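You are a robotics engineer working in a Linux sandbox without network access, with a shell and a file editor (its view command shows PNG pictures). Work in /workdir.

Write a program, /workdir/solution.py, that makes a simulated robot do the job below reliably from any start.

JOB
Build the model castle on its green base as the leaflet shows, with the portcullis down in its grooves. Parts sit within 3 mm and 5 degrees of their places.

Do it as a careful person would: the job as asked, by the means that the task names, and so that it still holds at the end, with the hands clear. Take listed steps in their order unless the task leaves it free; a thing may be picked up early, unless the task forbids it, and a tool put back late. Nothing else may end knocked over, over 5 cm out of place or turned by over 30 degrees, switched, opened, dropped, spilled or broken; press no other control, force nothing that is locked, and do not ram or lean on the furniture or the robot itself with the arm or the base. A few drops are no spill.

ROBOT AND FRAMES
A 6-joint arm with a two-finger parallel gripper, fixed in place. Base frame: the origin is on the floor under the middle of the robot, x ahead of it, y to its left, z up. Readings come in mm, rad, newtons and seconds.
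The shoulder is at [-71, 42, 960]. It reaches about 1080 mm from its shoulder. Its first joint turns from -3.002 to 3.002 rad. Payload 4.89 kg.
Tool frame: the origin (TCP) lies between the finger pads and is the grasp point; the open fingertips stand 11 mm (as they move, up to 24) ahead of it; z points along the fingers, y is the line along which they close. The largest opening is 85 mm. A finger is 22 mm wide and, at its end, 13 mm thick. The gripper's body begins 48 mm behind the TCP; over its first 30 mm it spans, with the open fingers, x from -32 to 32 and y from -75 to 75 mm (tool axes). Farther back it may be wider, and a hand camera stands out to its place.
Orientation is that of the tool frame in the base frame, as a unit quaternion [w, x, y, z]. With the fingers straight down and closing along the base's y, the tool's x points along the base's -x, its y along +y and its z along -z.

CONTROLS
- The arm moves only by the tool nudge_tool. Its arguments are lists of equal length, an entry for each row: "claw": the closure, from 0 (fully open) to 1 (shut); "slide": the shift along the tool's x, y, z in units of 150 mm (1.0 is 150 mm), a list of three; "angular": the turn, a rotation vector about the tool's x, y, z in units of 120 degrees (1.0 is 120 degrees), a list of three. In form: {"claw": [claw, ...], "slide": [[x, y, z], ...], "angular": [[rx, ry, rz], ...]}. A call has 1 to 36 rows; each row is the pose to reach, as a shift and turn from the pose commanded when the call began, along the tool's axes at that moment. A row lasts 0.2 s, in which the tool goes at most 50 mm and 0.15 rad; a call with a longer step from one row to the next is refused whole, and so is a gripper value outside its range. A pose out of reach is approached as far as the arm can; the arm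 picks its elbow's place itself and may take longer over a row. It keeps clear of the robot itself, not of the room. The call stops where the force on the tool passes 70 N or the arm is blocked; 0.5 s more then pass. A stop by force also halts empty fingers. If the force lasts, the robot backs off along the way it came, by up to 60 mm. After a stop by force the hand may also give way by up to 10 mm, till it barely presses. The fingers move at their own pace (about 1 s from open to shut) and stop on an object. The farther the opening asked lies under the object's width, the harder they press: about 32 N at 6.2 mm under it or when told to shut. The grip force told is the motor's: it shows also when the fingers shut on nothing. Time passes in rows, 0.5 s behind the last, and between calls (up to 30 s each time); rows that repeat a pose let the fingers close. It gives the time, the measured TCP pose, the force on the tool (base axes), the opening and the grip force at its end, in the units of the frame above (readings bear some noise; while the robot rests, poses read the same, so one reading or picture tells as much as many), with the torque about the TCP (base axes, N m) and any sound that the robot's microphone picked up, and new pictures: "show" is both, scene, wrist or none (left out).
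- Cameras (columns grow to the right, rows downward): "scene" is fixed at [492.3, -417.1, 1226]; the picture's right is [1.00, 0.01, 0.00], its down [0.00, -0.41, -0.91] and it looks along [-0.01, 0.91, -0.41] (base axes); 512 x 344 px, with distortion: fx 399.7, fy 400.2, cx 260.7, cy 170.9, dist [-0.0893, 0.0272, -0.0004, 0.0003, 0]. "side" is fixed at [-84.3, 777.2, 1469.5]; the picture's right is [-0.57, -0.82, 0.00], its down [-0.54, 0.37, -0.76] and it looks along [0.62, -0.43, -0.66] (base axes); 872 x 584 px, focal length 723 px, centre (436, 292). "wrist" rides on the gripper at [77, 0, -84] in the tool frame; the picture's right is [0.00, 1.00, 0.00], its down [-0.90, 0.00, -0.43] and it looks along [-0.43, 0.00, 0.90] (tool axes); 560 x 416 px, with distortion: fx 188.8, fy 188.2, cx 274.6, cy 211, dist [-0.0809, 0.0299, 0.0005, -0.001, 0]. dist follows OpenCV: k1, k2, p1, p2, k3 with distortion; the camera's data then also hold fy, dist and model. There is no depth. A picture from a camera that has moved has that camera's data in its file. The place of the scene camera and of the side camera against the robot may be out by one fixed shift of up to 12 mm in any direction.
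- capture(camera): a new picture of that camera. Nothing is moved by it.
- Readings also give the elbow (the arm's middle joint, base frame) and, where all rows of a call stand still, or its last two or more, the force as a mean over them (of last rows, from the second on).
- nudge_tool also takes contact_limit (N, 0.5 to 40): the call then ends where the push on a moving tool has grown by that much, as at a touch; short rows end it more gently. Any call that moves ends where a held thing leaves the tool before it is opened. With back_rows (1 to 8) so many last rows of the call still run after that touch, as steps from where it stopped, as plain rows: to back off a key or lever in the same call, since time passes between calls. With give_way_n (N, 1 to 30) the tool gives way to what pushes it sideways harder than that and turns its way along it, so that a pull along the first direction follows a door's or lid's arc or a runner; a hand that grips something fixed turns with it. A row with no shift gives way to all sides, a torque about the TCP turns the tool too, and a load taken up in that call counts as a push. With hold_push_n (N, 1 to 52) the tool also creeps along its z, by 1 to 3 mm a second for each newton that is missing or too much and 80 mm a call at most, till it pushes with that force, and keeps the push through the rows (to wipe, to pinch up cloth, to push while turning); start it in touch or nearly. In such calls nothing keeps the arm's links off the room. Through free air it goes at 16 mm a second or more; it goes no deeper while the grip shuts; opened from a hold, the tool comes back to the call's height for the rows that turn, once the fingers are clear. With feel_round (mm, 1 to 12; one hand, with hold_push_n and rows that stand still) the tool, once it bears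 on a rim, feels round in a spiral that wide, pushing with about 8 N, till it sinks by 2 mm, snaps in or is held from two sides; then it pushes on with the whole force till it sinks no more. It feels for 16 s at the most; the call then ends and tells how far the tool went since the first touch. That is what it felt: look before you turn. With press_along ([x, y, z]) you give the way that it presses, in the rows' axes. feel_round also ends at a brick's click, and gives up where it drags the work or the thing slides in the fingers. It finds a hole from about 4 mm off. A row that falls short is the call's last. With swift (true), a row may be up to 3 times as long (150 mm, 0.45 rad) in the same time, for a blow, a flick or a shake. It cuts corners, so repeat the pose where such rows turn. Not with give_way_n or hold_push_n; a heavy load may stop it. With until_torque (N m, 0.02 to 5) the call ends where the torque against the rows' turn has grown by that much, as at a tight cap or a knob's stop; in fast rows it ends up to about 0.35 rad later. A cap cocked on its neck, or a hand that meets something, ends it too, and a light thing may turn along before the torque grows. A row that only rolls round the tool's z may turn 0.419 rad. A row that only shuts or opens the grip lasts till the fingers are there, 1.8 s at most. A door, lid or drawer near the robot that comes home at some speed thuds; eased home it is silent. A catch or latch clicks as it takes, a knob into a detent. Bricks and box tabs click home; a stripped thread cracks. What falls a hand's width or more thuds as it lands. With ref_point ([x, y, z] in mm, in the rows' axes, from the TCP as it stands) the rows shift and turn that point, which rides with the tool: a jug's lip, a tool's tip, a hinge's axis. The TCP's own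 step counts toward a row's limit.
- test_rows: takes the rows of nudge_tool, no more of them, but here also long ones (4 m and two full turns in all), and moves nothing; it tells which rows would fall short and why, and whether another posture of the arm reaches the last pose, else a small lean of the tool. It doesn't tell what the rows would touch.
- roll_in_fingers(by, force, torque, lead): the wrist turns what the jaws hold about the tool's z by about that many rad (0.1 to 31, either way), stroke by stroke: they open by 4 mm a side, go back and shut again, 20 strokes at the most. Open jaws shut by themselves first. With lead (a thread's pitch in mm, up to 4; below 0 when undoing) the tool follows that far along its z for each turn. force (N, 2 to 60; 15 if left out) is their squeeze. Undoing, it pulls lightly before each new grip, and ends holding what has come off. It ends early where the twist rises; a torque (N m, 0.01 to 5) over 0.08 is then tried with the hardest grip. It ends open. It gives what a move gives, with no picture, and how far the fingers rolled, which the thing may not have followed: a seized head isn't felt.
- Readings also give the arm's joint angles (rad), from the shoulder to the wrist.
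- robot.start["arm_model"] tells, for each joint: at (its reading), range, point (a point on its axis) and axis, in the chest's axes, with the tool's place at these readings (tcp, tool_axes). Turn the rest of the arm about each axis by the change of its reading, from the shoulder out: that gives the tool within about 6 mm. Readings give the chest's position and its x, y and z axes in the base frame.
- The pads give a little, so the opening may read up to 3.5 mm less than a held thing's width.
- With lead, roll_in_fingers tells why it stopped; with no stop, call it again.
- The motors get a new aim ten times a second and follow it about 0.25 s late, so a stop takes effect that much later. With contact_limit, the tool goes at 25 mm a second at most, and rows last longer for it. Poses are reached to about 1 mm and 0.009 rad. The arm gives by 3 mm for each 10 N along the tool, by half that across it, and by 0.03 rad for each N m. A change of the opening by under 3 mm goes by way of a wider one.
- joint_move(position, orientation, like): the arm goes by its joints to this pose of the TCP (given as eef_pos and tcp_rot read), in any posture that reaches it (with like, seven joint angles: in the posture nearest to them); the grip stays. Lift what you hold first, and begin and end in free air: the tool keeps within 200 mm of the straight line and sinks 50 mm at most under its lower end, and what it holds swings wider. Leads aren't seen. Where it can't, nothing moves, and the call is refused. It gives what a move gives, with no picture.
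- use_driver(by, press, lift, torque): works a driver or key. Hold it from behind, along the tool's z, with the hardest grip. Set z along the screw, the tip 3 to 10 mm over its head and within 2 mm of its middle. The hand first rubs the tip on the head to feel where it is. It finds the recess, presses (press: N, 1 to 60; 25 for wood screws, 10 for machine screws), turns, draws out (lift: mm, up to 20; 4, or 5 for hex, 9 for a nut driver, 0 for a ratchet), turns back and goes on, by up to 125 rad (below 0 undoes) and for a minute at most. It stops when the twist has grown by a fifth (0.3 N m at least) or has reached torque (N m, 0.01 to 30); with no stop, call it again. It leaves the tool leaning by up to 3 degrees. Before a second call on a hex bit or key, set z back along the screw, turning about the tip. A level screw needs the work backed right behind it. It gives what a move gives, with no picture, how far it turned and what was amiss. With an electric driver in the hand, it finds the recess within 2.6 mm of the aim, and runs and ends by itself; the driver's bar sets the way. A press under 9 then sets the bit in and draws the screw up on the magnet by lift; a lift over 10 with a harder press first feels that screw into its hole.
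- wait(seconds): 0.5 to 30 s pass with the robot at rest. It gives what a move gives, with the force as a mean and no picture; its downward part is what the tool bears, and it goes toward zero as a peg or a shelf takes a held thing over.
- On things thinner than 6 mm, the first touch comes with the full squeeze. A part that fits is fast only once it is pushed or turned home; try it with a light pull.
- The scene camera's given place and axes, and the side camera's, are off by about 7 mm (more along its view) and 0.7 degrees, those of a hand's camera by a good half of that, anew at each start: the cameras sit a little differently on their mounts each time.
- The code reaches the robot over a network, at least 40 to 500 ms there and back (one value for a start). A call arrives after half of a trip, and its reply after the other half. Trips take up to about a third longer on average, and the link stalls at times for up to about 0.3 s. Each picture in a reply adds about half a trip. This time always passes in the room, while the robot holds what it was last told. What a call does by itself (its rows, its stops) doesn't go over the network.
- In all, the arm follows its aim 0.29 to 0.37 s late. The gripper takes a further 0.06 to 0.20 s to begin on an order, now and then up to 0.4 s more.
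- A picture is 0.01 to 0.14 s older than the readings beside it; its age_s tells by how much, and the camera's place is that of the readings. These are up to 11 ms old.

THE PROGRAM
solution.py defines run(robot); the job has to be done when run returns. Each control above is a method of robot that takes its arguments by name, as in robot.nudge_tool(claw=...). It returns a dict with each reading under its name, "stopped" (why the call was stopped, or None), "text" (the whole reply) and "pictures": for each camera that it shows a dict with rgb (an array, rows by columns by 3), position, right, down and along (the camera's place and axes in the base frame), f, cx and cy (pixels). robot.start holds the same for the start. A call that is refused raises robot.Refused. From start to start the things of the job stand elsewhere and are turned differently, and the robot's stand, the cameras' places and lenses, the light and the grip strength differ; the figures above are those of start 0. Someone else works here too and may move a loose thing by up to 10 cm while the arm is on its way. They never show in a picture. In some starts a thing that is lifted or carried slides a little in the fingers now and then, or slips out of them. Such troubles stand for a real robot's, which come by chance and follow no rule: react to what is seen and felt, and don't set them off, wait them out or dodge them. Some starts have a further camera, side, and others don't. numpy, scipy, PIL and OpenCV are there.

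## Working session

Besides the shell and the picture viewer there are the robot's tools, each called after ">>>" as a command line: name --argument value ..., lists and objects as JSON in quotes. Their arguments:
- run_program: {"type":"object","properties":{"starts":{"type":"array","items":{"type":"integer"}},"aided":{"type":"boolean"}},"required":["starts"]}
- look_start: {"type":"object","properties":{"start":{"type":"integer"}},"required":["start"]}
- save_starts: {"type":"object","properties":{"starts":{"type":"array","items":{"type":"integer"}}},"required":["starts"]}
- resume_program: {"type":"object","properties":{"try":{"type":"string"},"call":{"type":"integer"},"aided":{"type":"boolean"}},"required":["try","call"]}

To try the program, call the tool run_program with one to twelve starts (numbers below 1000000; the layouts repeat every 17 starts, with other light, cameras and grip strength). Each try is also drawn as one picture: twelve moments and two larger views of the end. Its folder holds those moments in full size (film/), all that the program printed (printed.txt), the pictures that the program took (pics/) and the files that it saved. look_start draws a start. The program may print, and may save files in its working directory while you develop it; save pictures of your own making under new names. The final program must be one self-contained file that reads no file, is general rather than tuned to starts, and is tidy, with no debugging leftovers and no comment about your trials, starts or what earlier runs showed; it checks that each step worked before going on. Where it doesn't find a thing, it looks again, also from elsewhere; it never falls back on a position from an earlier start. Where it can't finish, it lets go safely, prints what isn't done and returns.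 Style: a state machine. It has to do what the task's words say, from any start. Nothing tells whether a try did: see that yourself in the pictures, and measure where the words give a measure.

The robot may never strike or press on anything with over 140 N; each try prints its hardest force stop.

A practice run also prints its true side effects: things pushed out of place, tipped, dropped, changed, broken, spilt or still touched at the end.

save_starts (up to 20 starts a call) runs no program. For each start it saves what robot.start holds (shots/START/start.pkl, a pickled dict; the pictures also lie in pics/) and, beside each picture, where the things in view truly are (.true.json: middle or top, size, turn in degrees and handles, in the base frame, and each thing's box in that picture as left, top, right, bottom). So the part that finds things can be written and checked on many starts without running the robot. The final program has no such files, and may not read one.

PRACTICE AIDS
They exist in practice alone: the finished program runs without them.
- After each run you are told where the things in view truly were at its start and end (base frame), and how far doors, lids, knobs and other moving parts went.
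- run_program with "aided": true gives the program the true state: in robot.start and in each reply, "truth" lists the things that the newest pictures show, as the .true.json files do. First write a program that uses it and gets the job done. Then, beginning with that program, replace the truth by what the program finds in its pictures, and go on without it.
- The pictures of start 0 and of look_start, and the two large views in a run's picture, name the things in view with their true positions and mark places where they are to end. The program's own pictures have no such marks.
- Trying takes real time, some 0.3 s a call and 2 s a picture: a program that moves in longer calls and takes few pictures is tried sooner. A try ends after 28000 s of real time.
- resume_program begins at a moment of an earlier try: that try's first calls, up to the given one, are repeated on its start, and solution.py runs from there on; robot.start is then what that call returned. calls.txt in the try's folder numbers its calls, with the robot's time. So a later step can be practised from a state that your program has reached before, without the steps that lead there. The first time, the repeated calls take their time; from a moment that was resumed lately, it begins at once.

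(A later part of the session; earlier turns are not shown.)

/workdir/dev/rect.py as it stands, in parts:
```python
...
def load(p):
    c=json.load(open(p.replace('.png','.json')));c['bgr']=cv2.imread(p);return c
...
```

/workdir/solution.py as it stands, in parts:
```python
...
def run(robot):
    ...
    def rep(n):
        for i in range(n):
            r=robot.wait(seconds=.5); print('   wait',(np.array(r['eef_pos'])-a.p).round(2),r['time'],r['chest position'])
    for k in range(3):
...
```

View /workdir/v/a.png

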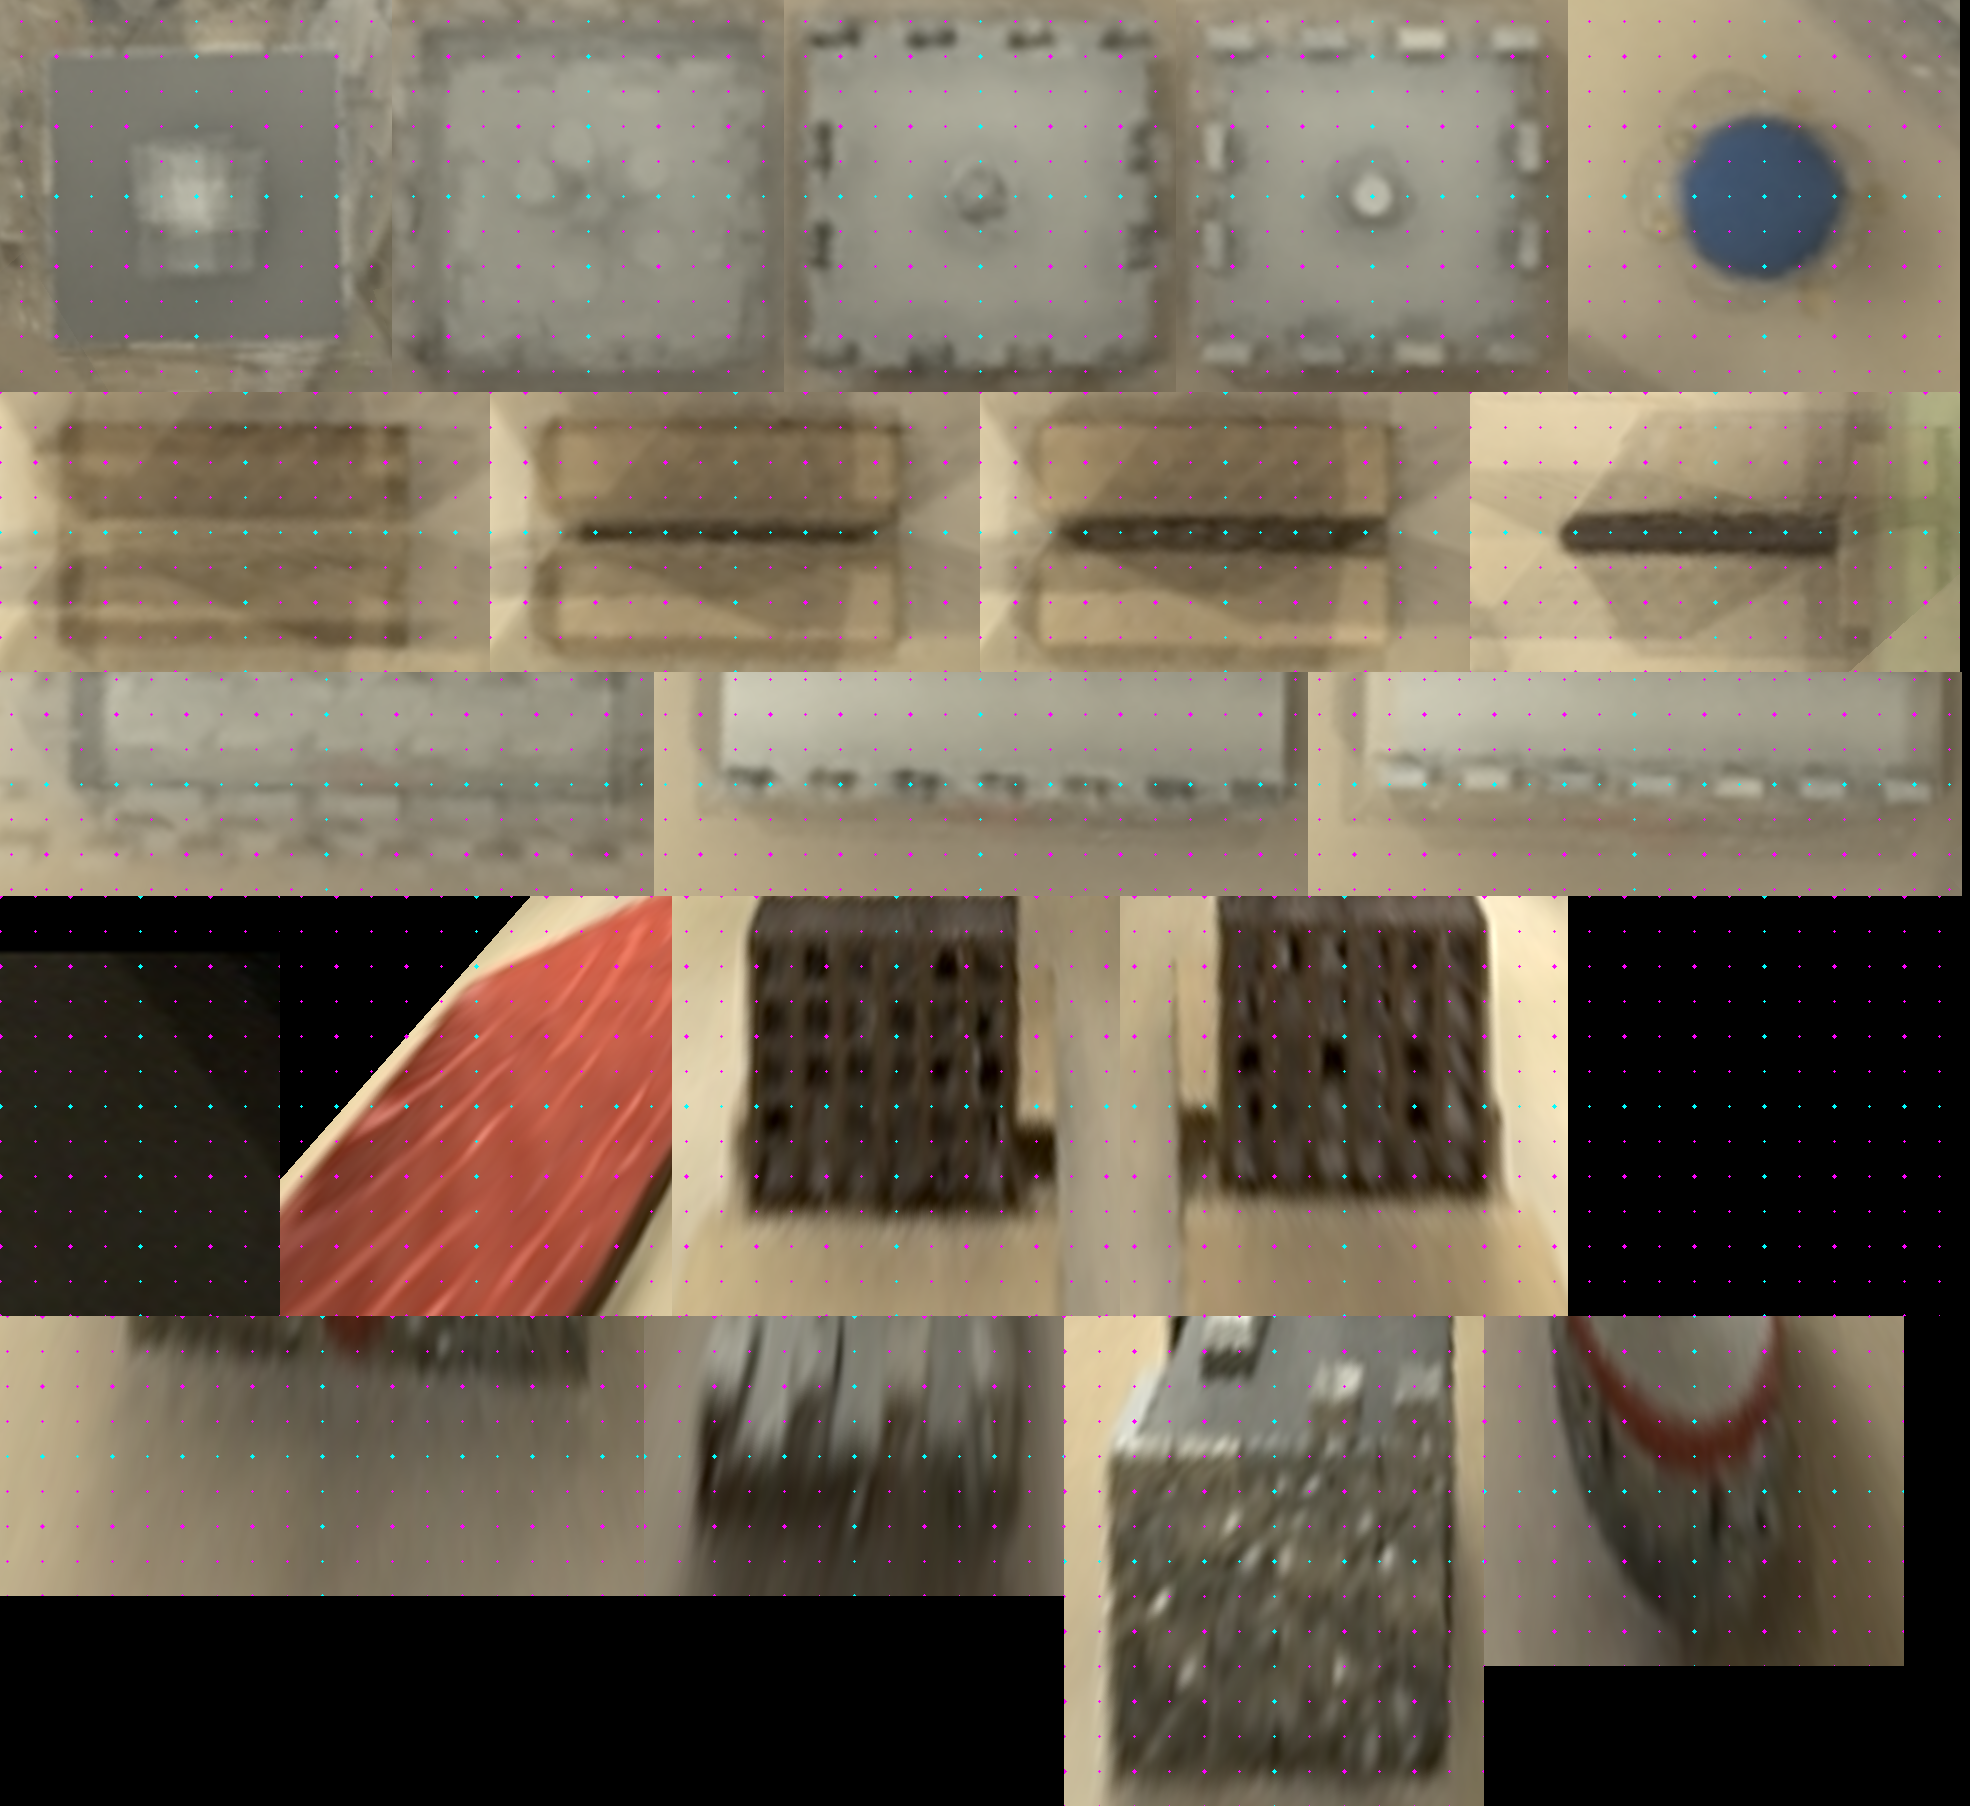

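```bash
mkdir -p /workdir/dev/src; cd /workdir/dev; cat > src/00_head.py <<'E'
"""Builds the model castle on its green base, step by step as the leaflet shows.

The hand camera is calibrated on the base, every part is found by fitting its 3D model to the
edges in several pictures, and a state machine then fetches, seats and checks the parts in turn.
Lengths are in mm, angles in rad, forces in N; poses are 4 x 4 matrices in the robot's base frame.
"""
import math
from dataclasses import dataclass, field

import cv2
import numpy as np
from scipy.spatial.transform import Rotation

UP = np.array([0.0, 0.0, 1.0])
DEG = math.pi / 180


# ---------------------------------------------------------------- geometry

def unit(v):
    return v / np.maximum(np.linalg.norm(v, axis=-1, keepdims=True), 1e-9)


def wrap(angle, period=2 * math.pi):
    return (angle + period / 2) % period - period / 2


def rotation(vector):
    return Rotation.from_rotvec(vector).as_matrix()


def rotation_vector(matrix):
    return Rotation.from_matrix(matrix).as_rotvec()


def pose(position=(0, 0, 0), axes=np.eye(3)):
    result = np.eye(4)
    result[:3, :3], result[:3, 3] = axes, position
    return result


def upright(x, y, z, yaw=0.0):
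    return pose((x, y, z), rotation(UP * yaw))


def inverse(p):
    return pose(-p[:3, :3].T @ p[:3, 3], p[:3, :3].T)


def apply(p, points):
    return np.asarray(points, float) @ p[:3, :3].T + p[:3, 3]


def shifted(p, shift):
    return pose(p[:3, 3] + shift, p[:3, :3])


def turned(p, vector, about):
    """The pose p after a turn by a rotation vector about a point."""
    turn = rotation(vector)
    return pose(turn @ (p[:3, 3] - about) + about, turn @ p[:3, :3])


def heading(p):
    return math.atan2(p[1, 0], p[0, 0])


def tilt(p):
    """The angle between the z axis of p and the upward vertical."""
    return math.acos(np.clip(p[2, 2], -1, 1))


def gap(p, q):
    """The level distance between two poses."""
    return float(np.linalg.norm(p[:2, 3] - q[:2, 3]))


E
cat > src/10_shapes.py <<'E'
# ---------------------------------------------------------------- solid models

class Solid:
    """A convex prism or frustum, given by its lower and upper outline (counter-clockwise)."""

    def __init__(self, lower, upper, side, cap, is_round=False):
        self.lower, self.upper, self.side, self.cap, self.is_round = lower, upper, side, cap, is_round
        normals = unit(np.cross(np.roll(lower, -1, 0) - lower, upper - lower))
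        offsets = np.r_[(normals * lower).sum(1), upper[0, 2], -lower[0, 2]]
        self.planes = np.c_[np.vstack([normals, UP, -UP]), -offsets]
        self.corners = np.vstack([lower, upper])
        self.is_detail = np.ptp(self.corners, axis=0).max() < 16


def box(length, width, z0, z1, x=0.0, y=0.0, yaw=0.0, taper=0.0, side="stone", cap="pale"):
    def outline(z, inset):
        signs = np.array([[-1, -1, 0], [1, -1, 0], [1, 1, 0], [-1, 1, 0]])
        return apply(upright(x, y, z, yaw), signs * [length / 2 - inset, width / 2 - inset, 0])
    return Solid(outline(z0, 0), outline(z1, taper), side, cap)


def drum(r0, r1, z0, z1, x=0.0, y=0.0, side="stone", cap="pale"):
    count = 24 if r0 > 9 else 12
    angles = np.arange(count) * 2 * math.pi / count
    ring = np.c_[np.cos(angles), np.sin(angles), np.zeros(count)] * (1 + 3.3 / count ** 2)
    return Solid(ring * r0 + [x, y, z0], ring * r1 + [x, y, z1], side, cap, is_round=True)


def plane_table(solids):
    """The solids' planes, grouped into arrays (solids, planes, 4) by their number."""
    counts = sorted({len(s.planes) for s in solids})
    return [np.array([s.planes for s in solids if len(s.planes) == n], np.float32) for n in counts]


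def clearance(table, points):
    """How far each point lies outside the solids (negative inside; a lower bound near corners)."""
    points = np.c_[points, np.ones(len(points))].astype(np.float32).T
    return np.min([(group @ points).max(1).min(0) for group in table], axis=0)


def hidden(table, points, eye):
    """Whether the solids block the line of sight from each point to the eye."""
    start = np.c_[points, np.ones(len(points))].astype(np.float32).T
    blocked = np.zeros(len(points), bool)
    for group in table:
        near = group @ start + 0.12
        far = (group @ np.r_[eye, 1].astype(np.float32))[..., None] + 0.12
        cut = near / np.where(np.abs(near - far) < 1e-6, 1e-6, near - far)
        enter = np.where(near > 0, np.where(far > 0, 2, cut), 0).max(1)
        leave = np.where(far > 0, cut, 1).min(1)
        blocked |= (enter < leave).any(0)
    return blocked


def along_line(a, b, spacing):
    """Evenly spaced points between a and b, their direction, and the length each stands for."""
    length = np.linalg.norm(b - a)
    count = max(1, round(length / spacing))
    points = a + np.outer((np.arange(count) + 0.5) / count, b - a)
    return points, np.tile(unit(b - a), (count, 1)), np.full(count, length / count)


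class Shape:
    """A rigid thing made of solids; its origin is the middle of its foot.

    turn is the smallest turn about z that leaves it as it was (0 for a round thing), and lines
    are painted edges.
    """

    def __init__(self, name, solids, turn=math.pi, lines=(), spacing=2.0):
        self.name, self.solids, self.turn, self.spacing = name, solids, turn, spacing
        self.table = plane_table(solids)
        self.hull = plane_table([s for s in solids if not s.is_detail] or solids)
        self.corners = np.vstack([s.corners for s in solids])
        self.height = self.corners[:, 2].max()
        self.radius = np.linalg.norm(self.corners[:, :2], axis=1).max()
        self.middle = UP * self.height / 2
        self.reach = np.linalg.norm(self.corners - self.middle, axis=1).max()
        self.creases = self._creases(lines)
        self.skin, self.skin_normal, self.skin_material = self._skin()

    def _creases(self, lines):
        """Points, directions and weights along the edges where the surface really bends."""
        pieces = []
        for s in self.solids:
            ends = [(ring[i - 1], ring[i]) for ring in (s.lower, s.upper) for i in range(len(ring))]
            ends += [] if s.is_round else list(zip(s.lower, s.upper))
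            for a, b in ends:
                points, ways, lengths = along_line(a, b, self.spacing)
                pieces.append((points, ways, lengths * (0.5 if s.is_detail else 1.0)))
        points, ways, weights = map(np.concatenate, zip(*pieces))
        first = unit(np.cross(ways, [0.31, 0.57, 0.76]))
        second = np.cross(ways, first)
        inside = np.mean([clearance(self.table, points + 0.35 * (first * math.cos(a) + second * math.sin(a))) < 0
                          for a in np.arange(16) * math.pi / 8], axis=0)
        bends = (np.abs(inside - 0.5) > 0.1) & (inside < 0.9)
        pieces = [(points[bends], ways[bends], weights[bends])]
        pieces += [along_line(np.array(a, float), np.array(b, float), self.spacing) for a, b in lines]
        return tuple(map(np.concatenate, zip(*pieces)))

    def _skin(self):
        """Points spread over the outer surface, with their normals and materials."""
        pieces, step = [], 2 * self.spacing
        for s in self.solids:
            for i in range(len(s.lower)):
                for low, high in zip(*(self._across(ring[i - 1], ring[i], s.lower, i) for ring in (s.lower, s.upper))):
                    pieces.append((along_line(low, high, step)[0], s.planes[(i - 1) % len(s.lower), :3], s.side))
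            for ring, normal, material in ((s.upper, UP, s.cap), (s.lower, -UP, s.side)):
                low, high = ring.min(0), ring.max(0)
                grid = np.array([(x, y, low[2]) for x in along_line(low, high * [1, 0, 0] + low * [0, 1, 1], step)[0][:, 0]
                                 for y in along_line(low, high * [0, 1, 0] + low * [1, 0, 1], step)[0][:, 1]])
                pieces.append((grid[clearance([s.planes[None]], grid) < 0.01], normal, material))
        points = np.vstack([p for p, _, _ in pieces])
        normals = np.vstack([np.tile(n, (len(p), 1)) for p, n, _ in pieces])
        materials = np.concatenate([np.full(len(p), m, "U8") for p, _, m in pieces])
        outer = clearance(self.table, points + 0.2 * normals) > 0
        return points[outer], normals[outer], materials[outer]

    def _across(self, a, b, lower, i):
        count = max(1, round(np.linalg.norm(lower[i] - lower[i - 1]) / (2 * self.spacing)))
        return a + np.outer((np.arange(count) + 0.5) / count, b - a)

    def edges(self, eye):
        """The edges seen from an eye (in the shape's frame), with the outlines of round solids."""
        pieces = [self.creases]
        for s in self.solids:
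            if not s.is_round or s.is_detail:
                continue
            low, high = s.lower.mean(0), s.upper.mean(0)
            r0, r1 = (np.linalg.norm(ring[0] - ring.mean(0)) * 0.9943 for ring in (s.lower, s.upper))
            off = eye - low
            cosine = (r0 + (r1 - r0) * off[2] / (high - low)[2]) / max(np.linalg.norm(off[:2]), 1e-6)
            if abs(cosine) < 1:
                for sign in (-1, 1):
                    angle = math.atan2(off[1], off[0]) + sign * math.acos(cosine)
                    out = np.array([math.cos(angle), math.sin(angle), 0])
                    pieces.append(along_line(low + r0 * out, high + r1 * out, self.spacing))
        points, ways, weights = map(np.concatenate, zip(*pieces))
        seen = ~hidden(self.table, points + 0.3 * unit(eye - points), eye)
        return points[seen], ways[seen], weights[seen]


E
cat > src/20_kit.py <<'E'
# ---------------------------------------------------------------- the kit

def merlons(xs, ys, z, yaw=0.0):
    return [box(7, 3, z, z + 6, x, y, yaw) for x in xs for y in ys]


def round_peg(z, x=0.0, y=0.0):
    return drum(7, 6, z, z + 7, x, y, side="pale")


def flat_peg(length, width, z, x=0.0, y=0.0, yaw=0.0):
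    return box(length, width, z, z + 7, x, y, yaw, taper=0.8, side="pale")


def wall(name, length, count):
    return Shape(name, [box(length, 14, 0, 36)] + merlons(np.linspace(-1, 1, count) * (length / 2 - 4), (-5.5, 5.5), 36))


PLATE = 18.0  # height of the base's plate
YARD = [(-16, -89), (-16, -60), (-85, -60), (-85, 60), (85, 60), (85, -60), (16, -60), (16, -89)]
BASE = Shape("base", [box(229, 179, 0, PLATE, side="dark", cap="lawn"), flat_peg(12.5, 12.5, PLATE, 0, 4),
                      flat_peg(17, 7, PLATE, 0, 60)]
             + [round_peg(PLATE, x, y) for x in (-85, 85) for y in (-60, 60)]
             + [flat_peg(17, 7, PLATE, x, -60) for x in (-41.5, 41.5)]
             + [flat_peg(7, 17, PLATE, x, 0) for x in (-85, 85)],
             turn=2 * math.pi, spacing=2.5,
             lines=[((*a, PLATE), (*b, PLATE)) for a, b in zip(YARD, YARD[1:])])
KEEP = Shape("keep", [box(42, 42, 0, 70, cap="slate"), flat_peg(12.5, 12.5, 70)], turn=math.pi / 2)
TALL_DRUM = Shape("tall drum", [drum(20, 20, 0, 50), round_peg(50)], turn=0)
SHORT_DRUM = Shape("short drum", [drum(20, 20, 0, 22), drum(20.6, 20.6, 22, 26.5, side="red", cap="red"),
                                  drum(19.6, 19.6, 26.5, 28, side="pale"), round_peg(28)], turn=0)
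LONG_WALL = wall("long wall", 128, 11)
SHORT_WALL = wall("short wall", 78, 6)
PIER = Shape("gate pier", [box(44, 18, 0, 48, 2, cap="slate"), flat_peg(8.5, 8.5, 48, -10)]
             + [box(4, 6, 0, 48, -22, y, side="pale") for y in (-6, 6)] + merlons((8.5, 20.5), (-7.5, 7.5), 48),
             turn=2 * math.pi)
PORTCULLIS = Shape("portcullis", [box(38, 4, 0, 47, side="dark", cap="dark")])
HOLDER = Shape("portcullis holder", [box(50, 13.5, 0, 12, 0, y, side="wood", cap="wood") for y in (-9.25, 9.25)])
LINTEL = Shape("lintel", [box(80, 22, 0, 20)] + merlons(np.linspace(-36, 36, 7), (-9.5, 9.5), 20))
BATTLEMENT = Shape("battlement", [drum(22.5, 22.5, 0, 13, cap="brown")]
                   + [box(3, 8.5, 13, 19, 20.3 * math.cos(a), 20.3 * math.sin(a), a) for a in np.arange(8) * math.pi / 4],
                   turn=math.pi / 4)
CONE = Shape("cone roof", [drum(22, 22, 0, 10, side="dark", cap="red"), drum(22, 0.5, 10, 43, side="red", cap="red")], turn=0)
ROOF = Shape("keep roof", [box(48, 48, 0, 13), drum(4, 3, 13, 19, side="pale")]
             + merlons((-20.5, -6.8, 6.8, 20.5), (-22.5, 22.5), 13) + merlons((-22.5, 22.5), (-7, 7), 13, math.pi / 2),
             turn=math.pi / 2)
TURRET = Shape("turret", [drum(10, 10, 0, 22), drum(12, 0.5, 22, 42, side="blue", cap="blue")], turn=0)


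E
cat > src/30_view.py <<'E'
# ---------------------------------------------------------------- pictures

def sample(image, pixels):
    """The image's values at pixels of any array shape (..., 2)."""
    flat = np.asarray(pixels, np.float32).reshape(-1, 2)
    rows = np.vstack([flat, np.zeros((-len(flat) % 256 or 256, 2), np.float32)]).reshape(-1, 256, 2)
    values = cv2.remap(image, rows, None, cv2.INTER_LINEAR, borderMode=cv2.BORDER_REPLICATE)
    return values.reshape(-1, *image.shape[2:])[:len(flat)].reshape(*pixels.shape[:-1], *image.shape[2:])


def blur(image, sigma):
    return cv2.GaussianBlur(image, (0, 0), sigma)


class View:
    """A picture with its camera. Its tones are log brightness, red over green, and green over blue."""

    def __init__(self, picture):
        axes = Rotation.from_matrix(np.array([picture[k] for k in ("right", "down", "along")], float).T).as_matrix()
        self.given = self.pose = pose(picture["position"], axes)
        self.focal = np.array([picture["f"], picture.get("fy", picture["f"])])
        self.centre = np.array([picture["cx"], picture["cy"]])
        self.distortion = np.array(picture.get("dist", np.zeros(5)), float)
        red, green, blue = np.log(np.asarray(picture["rgb"], np.float32) + 12).transpose(2, 0, 1)
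        self.tones = np.dstack([(red + green + blue) / 3, 2.5 * (red - green), 2 * (green - blue)])
        self.size = np.array(red.shape[::-1])
        self.clear = np.ones(red.shape, np.float32)  # 0 where the hand is in the way

    @property
    def eye(self):
        return self.pose[:3, 3]

    def project(self, points):
        local = (points - self.eye) @ self.pose[:3, :3]
        depth = np.maximum(local[..., 2], 1e-3)
        x, y = np.clip(local[..., 0] / depth, -4, 4), np.clip(local[..., 1] / depth, -4, 4)
        k1, k2, p1, p2, _ = self.distortion
        r2 = x * x + y * y
        scale = 1 + r2 * (k1 + k2 * r2)
        return np.stack([x * scale + 2 * p1 * x * y + p2 * (r2 + 2 * x * x),
                         y * scale + 2 * p2 * x * y + p1 * (r2 + 2 * y * y)], -1) * self.focal + self.centre

    def rays(self, pixels):
        matrix = np.array([[self.focal[0], 0, self.centre[0]], [0, self.focal[1], self.centre[1]], [0, 0, 1]])
        flat = cv2.undistortPointsIter(np.array(pixels, float).reshape(-1, 1, 2), matrix, self.distortion, None, None,
                                       (cv2.TERM_CRITERIA_COUNT, 20, 0)).reshape(-1, 2)
        return np.c_[flat, np.ones(len(flat))] @ self.pose[:3, :3].T

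    def on_level(self, pixels, z):
        rays = self.rays(pixels)
        return self.eye + rays * ((z - self.eye[2]) / np.minimum(rays[:, 2], -1e-3))[:, None]

    def shows(self, pixels):
        """Whether the pixels are inside the picture and not behind the hand."""
        inside = ((pixels > 3) & (pixels < self.size - 4)).all(-1)
        return inside & (sample(self.clear, pixels) > 0.99)

    def slopes(self, points):
        """The pixels of the points, and how they move for each mm along x, y and z: (n, 2), (n, 2, 3)."""
        pixels = self.project(points)
        return pixels, np.stack([self.project(points + 0.1 * axis) - pixels for axis in np.eye(3)], -1) * 10


# ---------------------------------------------------------------- fitting models to pictures

@dataclass(eq=False)
class Thing:
    """A shape at a pose."""
    shape: Shape
    pose: np.ndarray

    @property
    def middle(self):
        return apply(self.pose, self.shape.middle)

    @property
    def corners(self):
        return apply(self.pose, self.shape.corners)

    @property
    def skin(self):
        return apply(self.pose, self.shape.skin)


def in_sight(view, points, others):
    """Whether the view shows each point, past the hand and the other things."""
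    seen = view.shows(view.project(points))
    if not seen.any():
        return seen
    middle = points[seen].mean(0)
    spread, way = np.linalg.norm(points[seen] - middle, axis=1).max(), unit(view.eye - middle)
    for other in others:
        off = other.middle - middle
        if np.linalg.norm(off - way * max(off @ way, 0)) < spread + other.shape.reach and seen.any():
            back = inverse(other.pose)
            seen[seen] = ~hidden(other.shape.table, apply(back, points[seen]), apply(back, view.eye))
    return seen


OFFSETS = np.arange(-6, 6.01, 0.5)  # pixels across an edge at which its strength is taken


def edge_profiles(thing, view, others):
    """For each visible edge point: its place, its pixel's motion across the edge, its weight and profile."""
    points, ways, weights = thing.shape.edges(apply(inverse(thing.pose), view.eye))
    points, ways = apply(thing.pose, points), ways @ thing.pose[:3, :3].T
    seen = in_sight(view, points, others)
    points, ways, weights = points[seen], ways[seen], weights[seen]
    pixels, slopes = view.slopes(points)
    tangents = np.einsum("nij,nj->ni", slopes, ways)
    weights = weights * np.linalg.norm(tangents, axis=1)
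    tangents = unit(tangents)
    normals = tangents[:, ::-1] * [1, -1]
    steps = np.arange(OFFSETS[0] - 1.5, OFFSETS[-1] + 1.51, 0.5)
    line = pixels[:, None] + normals[:, None] * steps[:, None]
    tones = sum(sample(view.tones, line + tangents[:, None] * k) for k in (-1.5, 0, 1.5)) / 3
    rise = (tones[:, 6:] - tones[:, :-6] + 2 * (tones[:, 5:-1] - tones[:, 1:-5]) + 2 * (tones[:, 4:-2] - tones[:, 2:-4])) / 5
    return points, np.einsum("ni,nij->nj", normals, slopes), weights, (rise ** 2).sum(-1)


ON_TABLE = np.array([20, 20, 0, 0, 0, 0.3])  # freedom (mm, rad) along and about x, y, z of a standing thing


def fit(thing, views, others=(), freedom=ON_TABLE, frame=np.eye(3), widths=(2.5, 1.5, 0.9)):
    """Moves the thing till its edges lie on those in the views; returns how well they then agree (0 to 1).

    freedom gives the expected size of the shift along, and the turn about, the axes of frame.
    """
    total, agreement = np.zeros(6), 0.0
    for width in widths:
        parts = [edge_profiles(thing, view, others) for view in views]
        points, slopes, weights, strength = map(np.concatenate, zip(*parts))
        if weights.sum() < 25:
            return 0.0
        middle = thing.middle
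        jacobian = np.c_[slopes @ frame, np.cross(points - middle, slopes) @ frame] * freedom
        strength = strength / (strength.mean(1, keepdims=True) + 0.04 ** 2)
        evidence = strength ** 1.5
        step = np.zeros(6)
        for _ in range(14):
            miss = OFFSETS - (jacobian @ step)[:, None]
            share = evidence * np.exp(-0.5 * (miss / width) ** 2)
            share /= share.sum(1, keepdims=True) + 2.5 * width
            trust = share.sum(1) * weights / 4
            pull = (share * miss).sum(1) * weights / 4
            step += 1.6 * np.linalg.solve((jacobian.T * trust) @ jacobian + np.eye(6), jacobian.T @ pull - total - step)
        total += step
        thing.pose = shifted(turned(thing.pose, frame @ (step * freedom)[3:], middle), frame @ (step * freedom)[:3])
        agreement = float(trust.sum() * 4 / weights.sum())
    return agreement


E
cat > build.py <<'E'
import glob,sys
src=''.join(open(f).read() for f in sorted(glob.glob('/workdir/dev/src/*.py')))
open('/workdir/dev/lib.py','w').write(src)
if len(sys.argv)>1:
    extra=''.join(open(f).read() for f in sys.argv[1:] if f!='-')
    open('/workdir/solution.py','w').write(src.rstrip()+'\n'+('\n\n'+extra if extra else ''))
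E
cat > dbg.py <<'E'
from lib import *
import pickle,glob,json,time
def mkview(pic,x=None):
    v=View(pic);v.rgb=pic['rgb']
    if x is not None: v.pose=v.given@pose(x[:3],rotation(x[3:6]/200))
    for pl in ([(0,416),(0,390),(100,300),(150,288),(185,238),(212,238),(212,285),(195,340),(355,340),(338,285),(338,238),(365,238),(400,288),(450,300),(560,380),(560,416)],):
        cv2.fillPoly(v.clear,[np.array(pl)],0)
    v.clear=cv2.erode(v.clear,np.ones((15,15)))
    return v
def overlay(view,things,others=(),half=50,z=4,at=None,gamma=.75):
    u,v=view.project(things[0].middle if at is None else at)
    M=np.array([[z,0,-(u-half)*z],[0,z,-(v-half)*z]])
    rgb=view.rgb if hasattr(view,'rgb') else tones2rgb(view.tones)
    im=cv2.warpAffine(rgb[...,::-1].copy(),M,(int(2*half*z),int(2*half*z)),flags=cv2.INTER_CUBIC)
    im=(255*(im/255.)**gamma).astype(np.uint8)
    for t in things:
        p=edge_profiles(t,view,[o for o in list(others)+list(things) if o is not t])[0]
        for q in view.project(p)@M[:,:2].T+M[:,2]: cv2.circle(im,tuple(np.round(q*4).astype(int).tolist()),4,(255,0,255),-1,cv2.LINE_AA,2)
    return im
def tones2rgb(t):
    g=t[...,0]-t[...,1]/7.5+t[...,2]/6
    return np.clip(np.exp(np.dstack([g+t[...,1]/2.5,g,g-t[...,2]/2]))-12,0,255).astype(np.uint8)
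def sheet(ims,n,out='/workdir/v/a.png'):
    ims=list(ims)
    while len(ims)%n: ims.append(ims[0]*0)
    cv2.imwrite(out,np.vstack([np.hstack(ims[i:i+n]) for i in range(0,len(ims),n)]))
E
cat > t3.py <<'E'
from dbg import *
x=np.load('x5.npy');L=pickle.load(open('../runs/005_start0/log.pkl','rb'))
init={'keep':(KEEP,664.7,502.2,55),'roof':(ROOF,648.3,398,35.5),'turret':(TURRET,603.5,527.8,0),'lintel':(LINTEL,586,472,-37),'port':(PORTCULLIS,352.4,464.8,-45),'pier':(PIER,510,573,31),'pier2':(PIER,662,240,-34),'swall':(SHORT_WALL,361,564,17),'lwall':(LONG_WALL,600,588,138),'tall':(TALL_DRUM,748,376,0),'short':(SHORT_DRUM,740,274,0),'cone':(CONE,427,527,0),'batt':(BATTLEMENT,258,478,45),'base':(BASE,484,357,-45)}
T={k:Thing(s,upright(a,b,739.8,d*DEG)) for k,(s,a,b,d) in init.items()}
T['holder']=Thing(HOLDER,T['port'].pose.copy())
VV={k:[mkview(r['pictures']['wrist'],x) for t,r in L if t==k] for k in T};VV['holder']=VV['port']
if __name__=='__main__':
  ims=[]
  for k,t in T.items():
    o=[q for q in T.values() if q is not t];t0=time.time()
    a=fit(t,VV[k],o);dt=time.time()-t0
    S=[]
    for v in VV[k]:
        q=Thing(t.shape,t.pose.copy());fit(q,[v],o);S.append([*(q.pose[:2,3]-t.pose[:2,3]),wrap(heading(q.pose)-heading(t.pose))/DEG])
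    print(k,t.pose[:2,3].round(2),round(heading(t.pose)/DEG,1),round(a,2),round(dt,2),np.std(S,0).round(2))
    if k not in('pier2','base','holder'): ims+=[overlay(VV[k][i],[t]+([T['holder']] if k=='port' else []),[q for q in o if q is not T['holder']],half=41,at=t.middle+UP*t.shape.height*.15) for i in (1,4)]
  sheet(ims,6)
  pickle.dump({k:t.pose for k,t in T.items()},open('poses5.pkl','wb'))
E
python3 build.py; python3 t3.py
```

```text
keep [664.75 502.06] 56.4 0.8 0.08 [0.28 0.24 0.63]
roof [648.19 398.03] 35.4 0.77 0.1 [0.12 0.17 0.1 ]
turret [602.94 527.61] 0.0 0.87 0.05 [0.7  0.53 0.29]
lintel [588.34 470.64] -36.7 0.73 0.12 [0.55 0.81 0.32]
port [351.48 464.56] -45.7 0.7 0.05 [1.58 1.44 0.78]
pier [510.6  572.89] 31.3 0.81 0.08 [0.32 0.2  0.42]
pier2 [662.8  240.41] -33.9 0.8 0.07 [0.15 0.18 0.45]
swall [361.66 563.98] 16.5 0.81 0.09 [0.12 0.18 0.11]
lwall [601.   587.71] 138.1 0.76 0.16 [0.15 0.15 0.05]
tall [749.22 376.71] -1.3 0.88 0.06 [0.18 0.05 0.64]
short [741.16 274.27] -1.0 0.86 0.08 [0.24 0.12 1.28]
cone [427.62 526.74] -2.5 0.83 0.05 [0.73 0.33 1.55]
batt [259.14 477.8 ] 44.6 0.73 0.06 [0.19 0.33 0.13]
base [485.05 357.2 ] -45.0 0.87 0.63 [0.19 0.23 0.04]
holder [351.99 464.78] -45.5 0.85 0.05 [0.42 0.26 0.19]
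```

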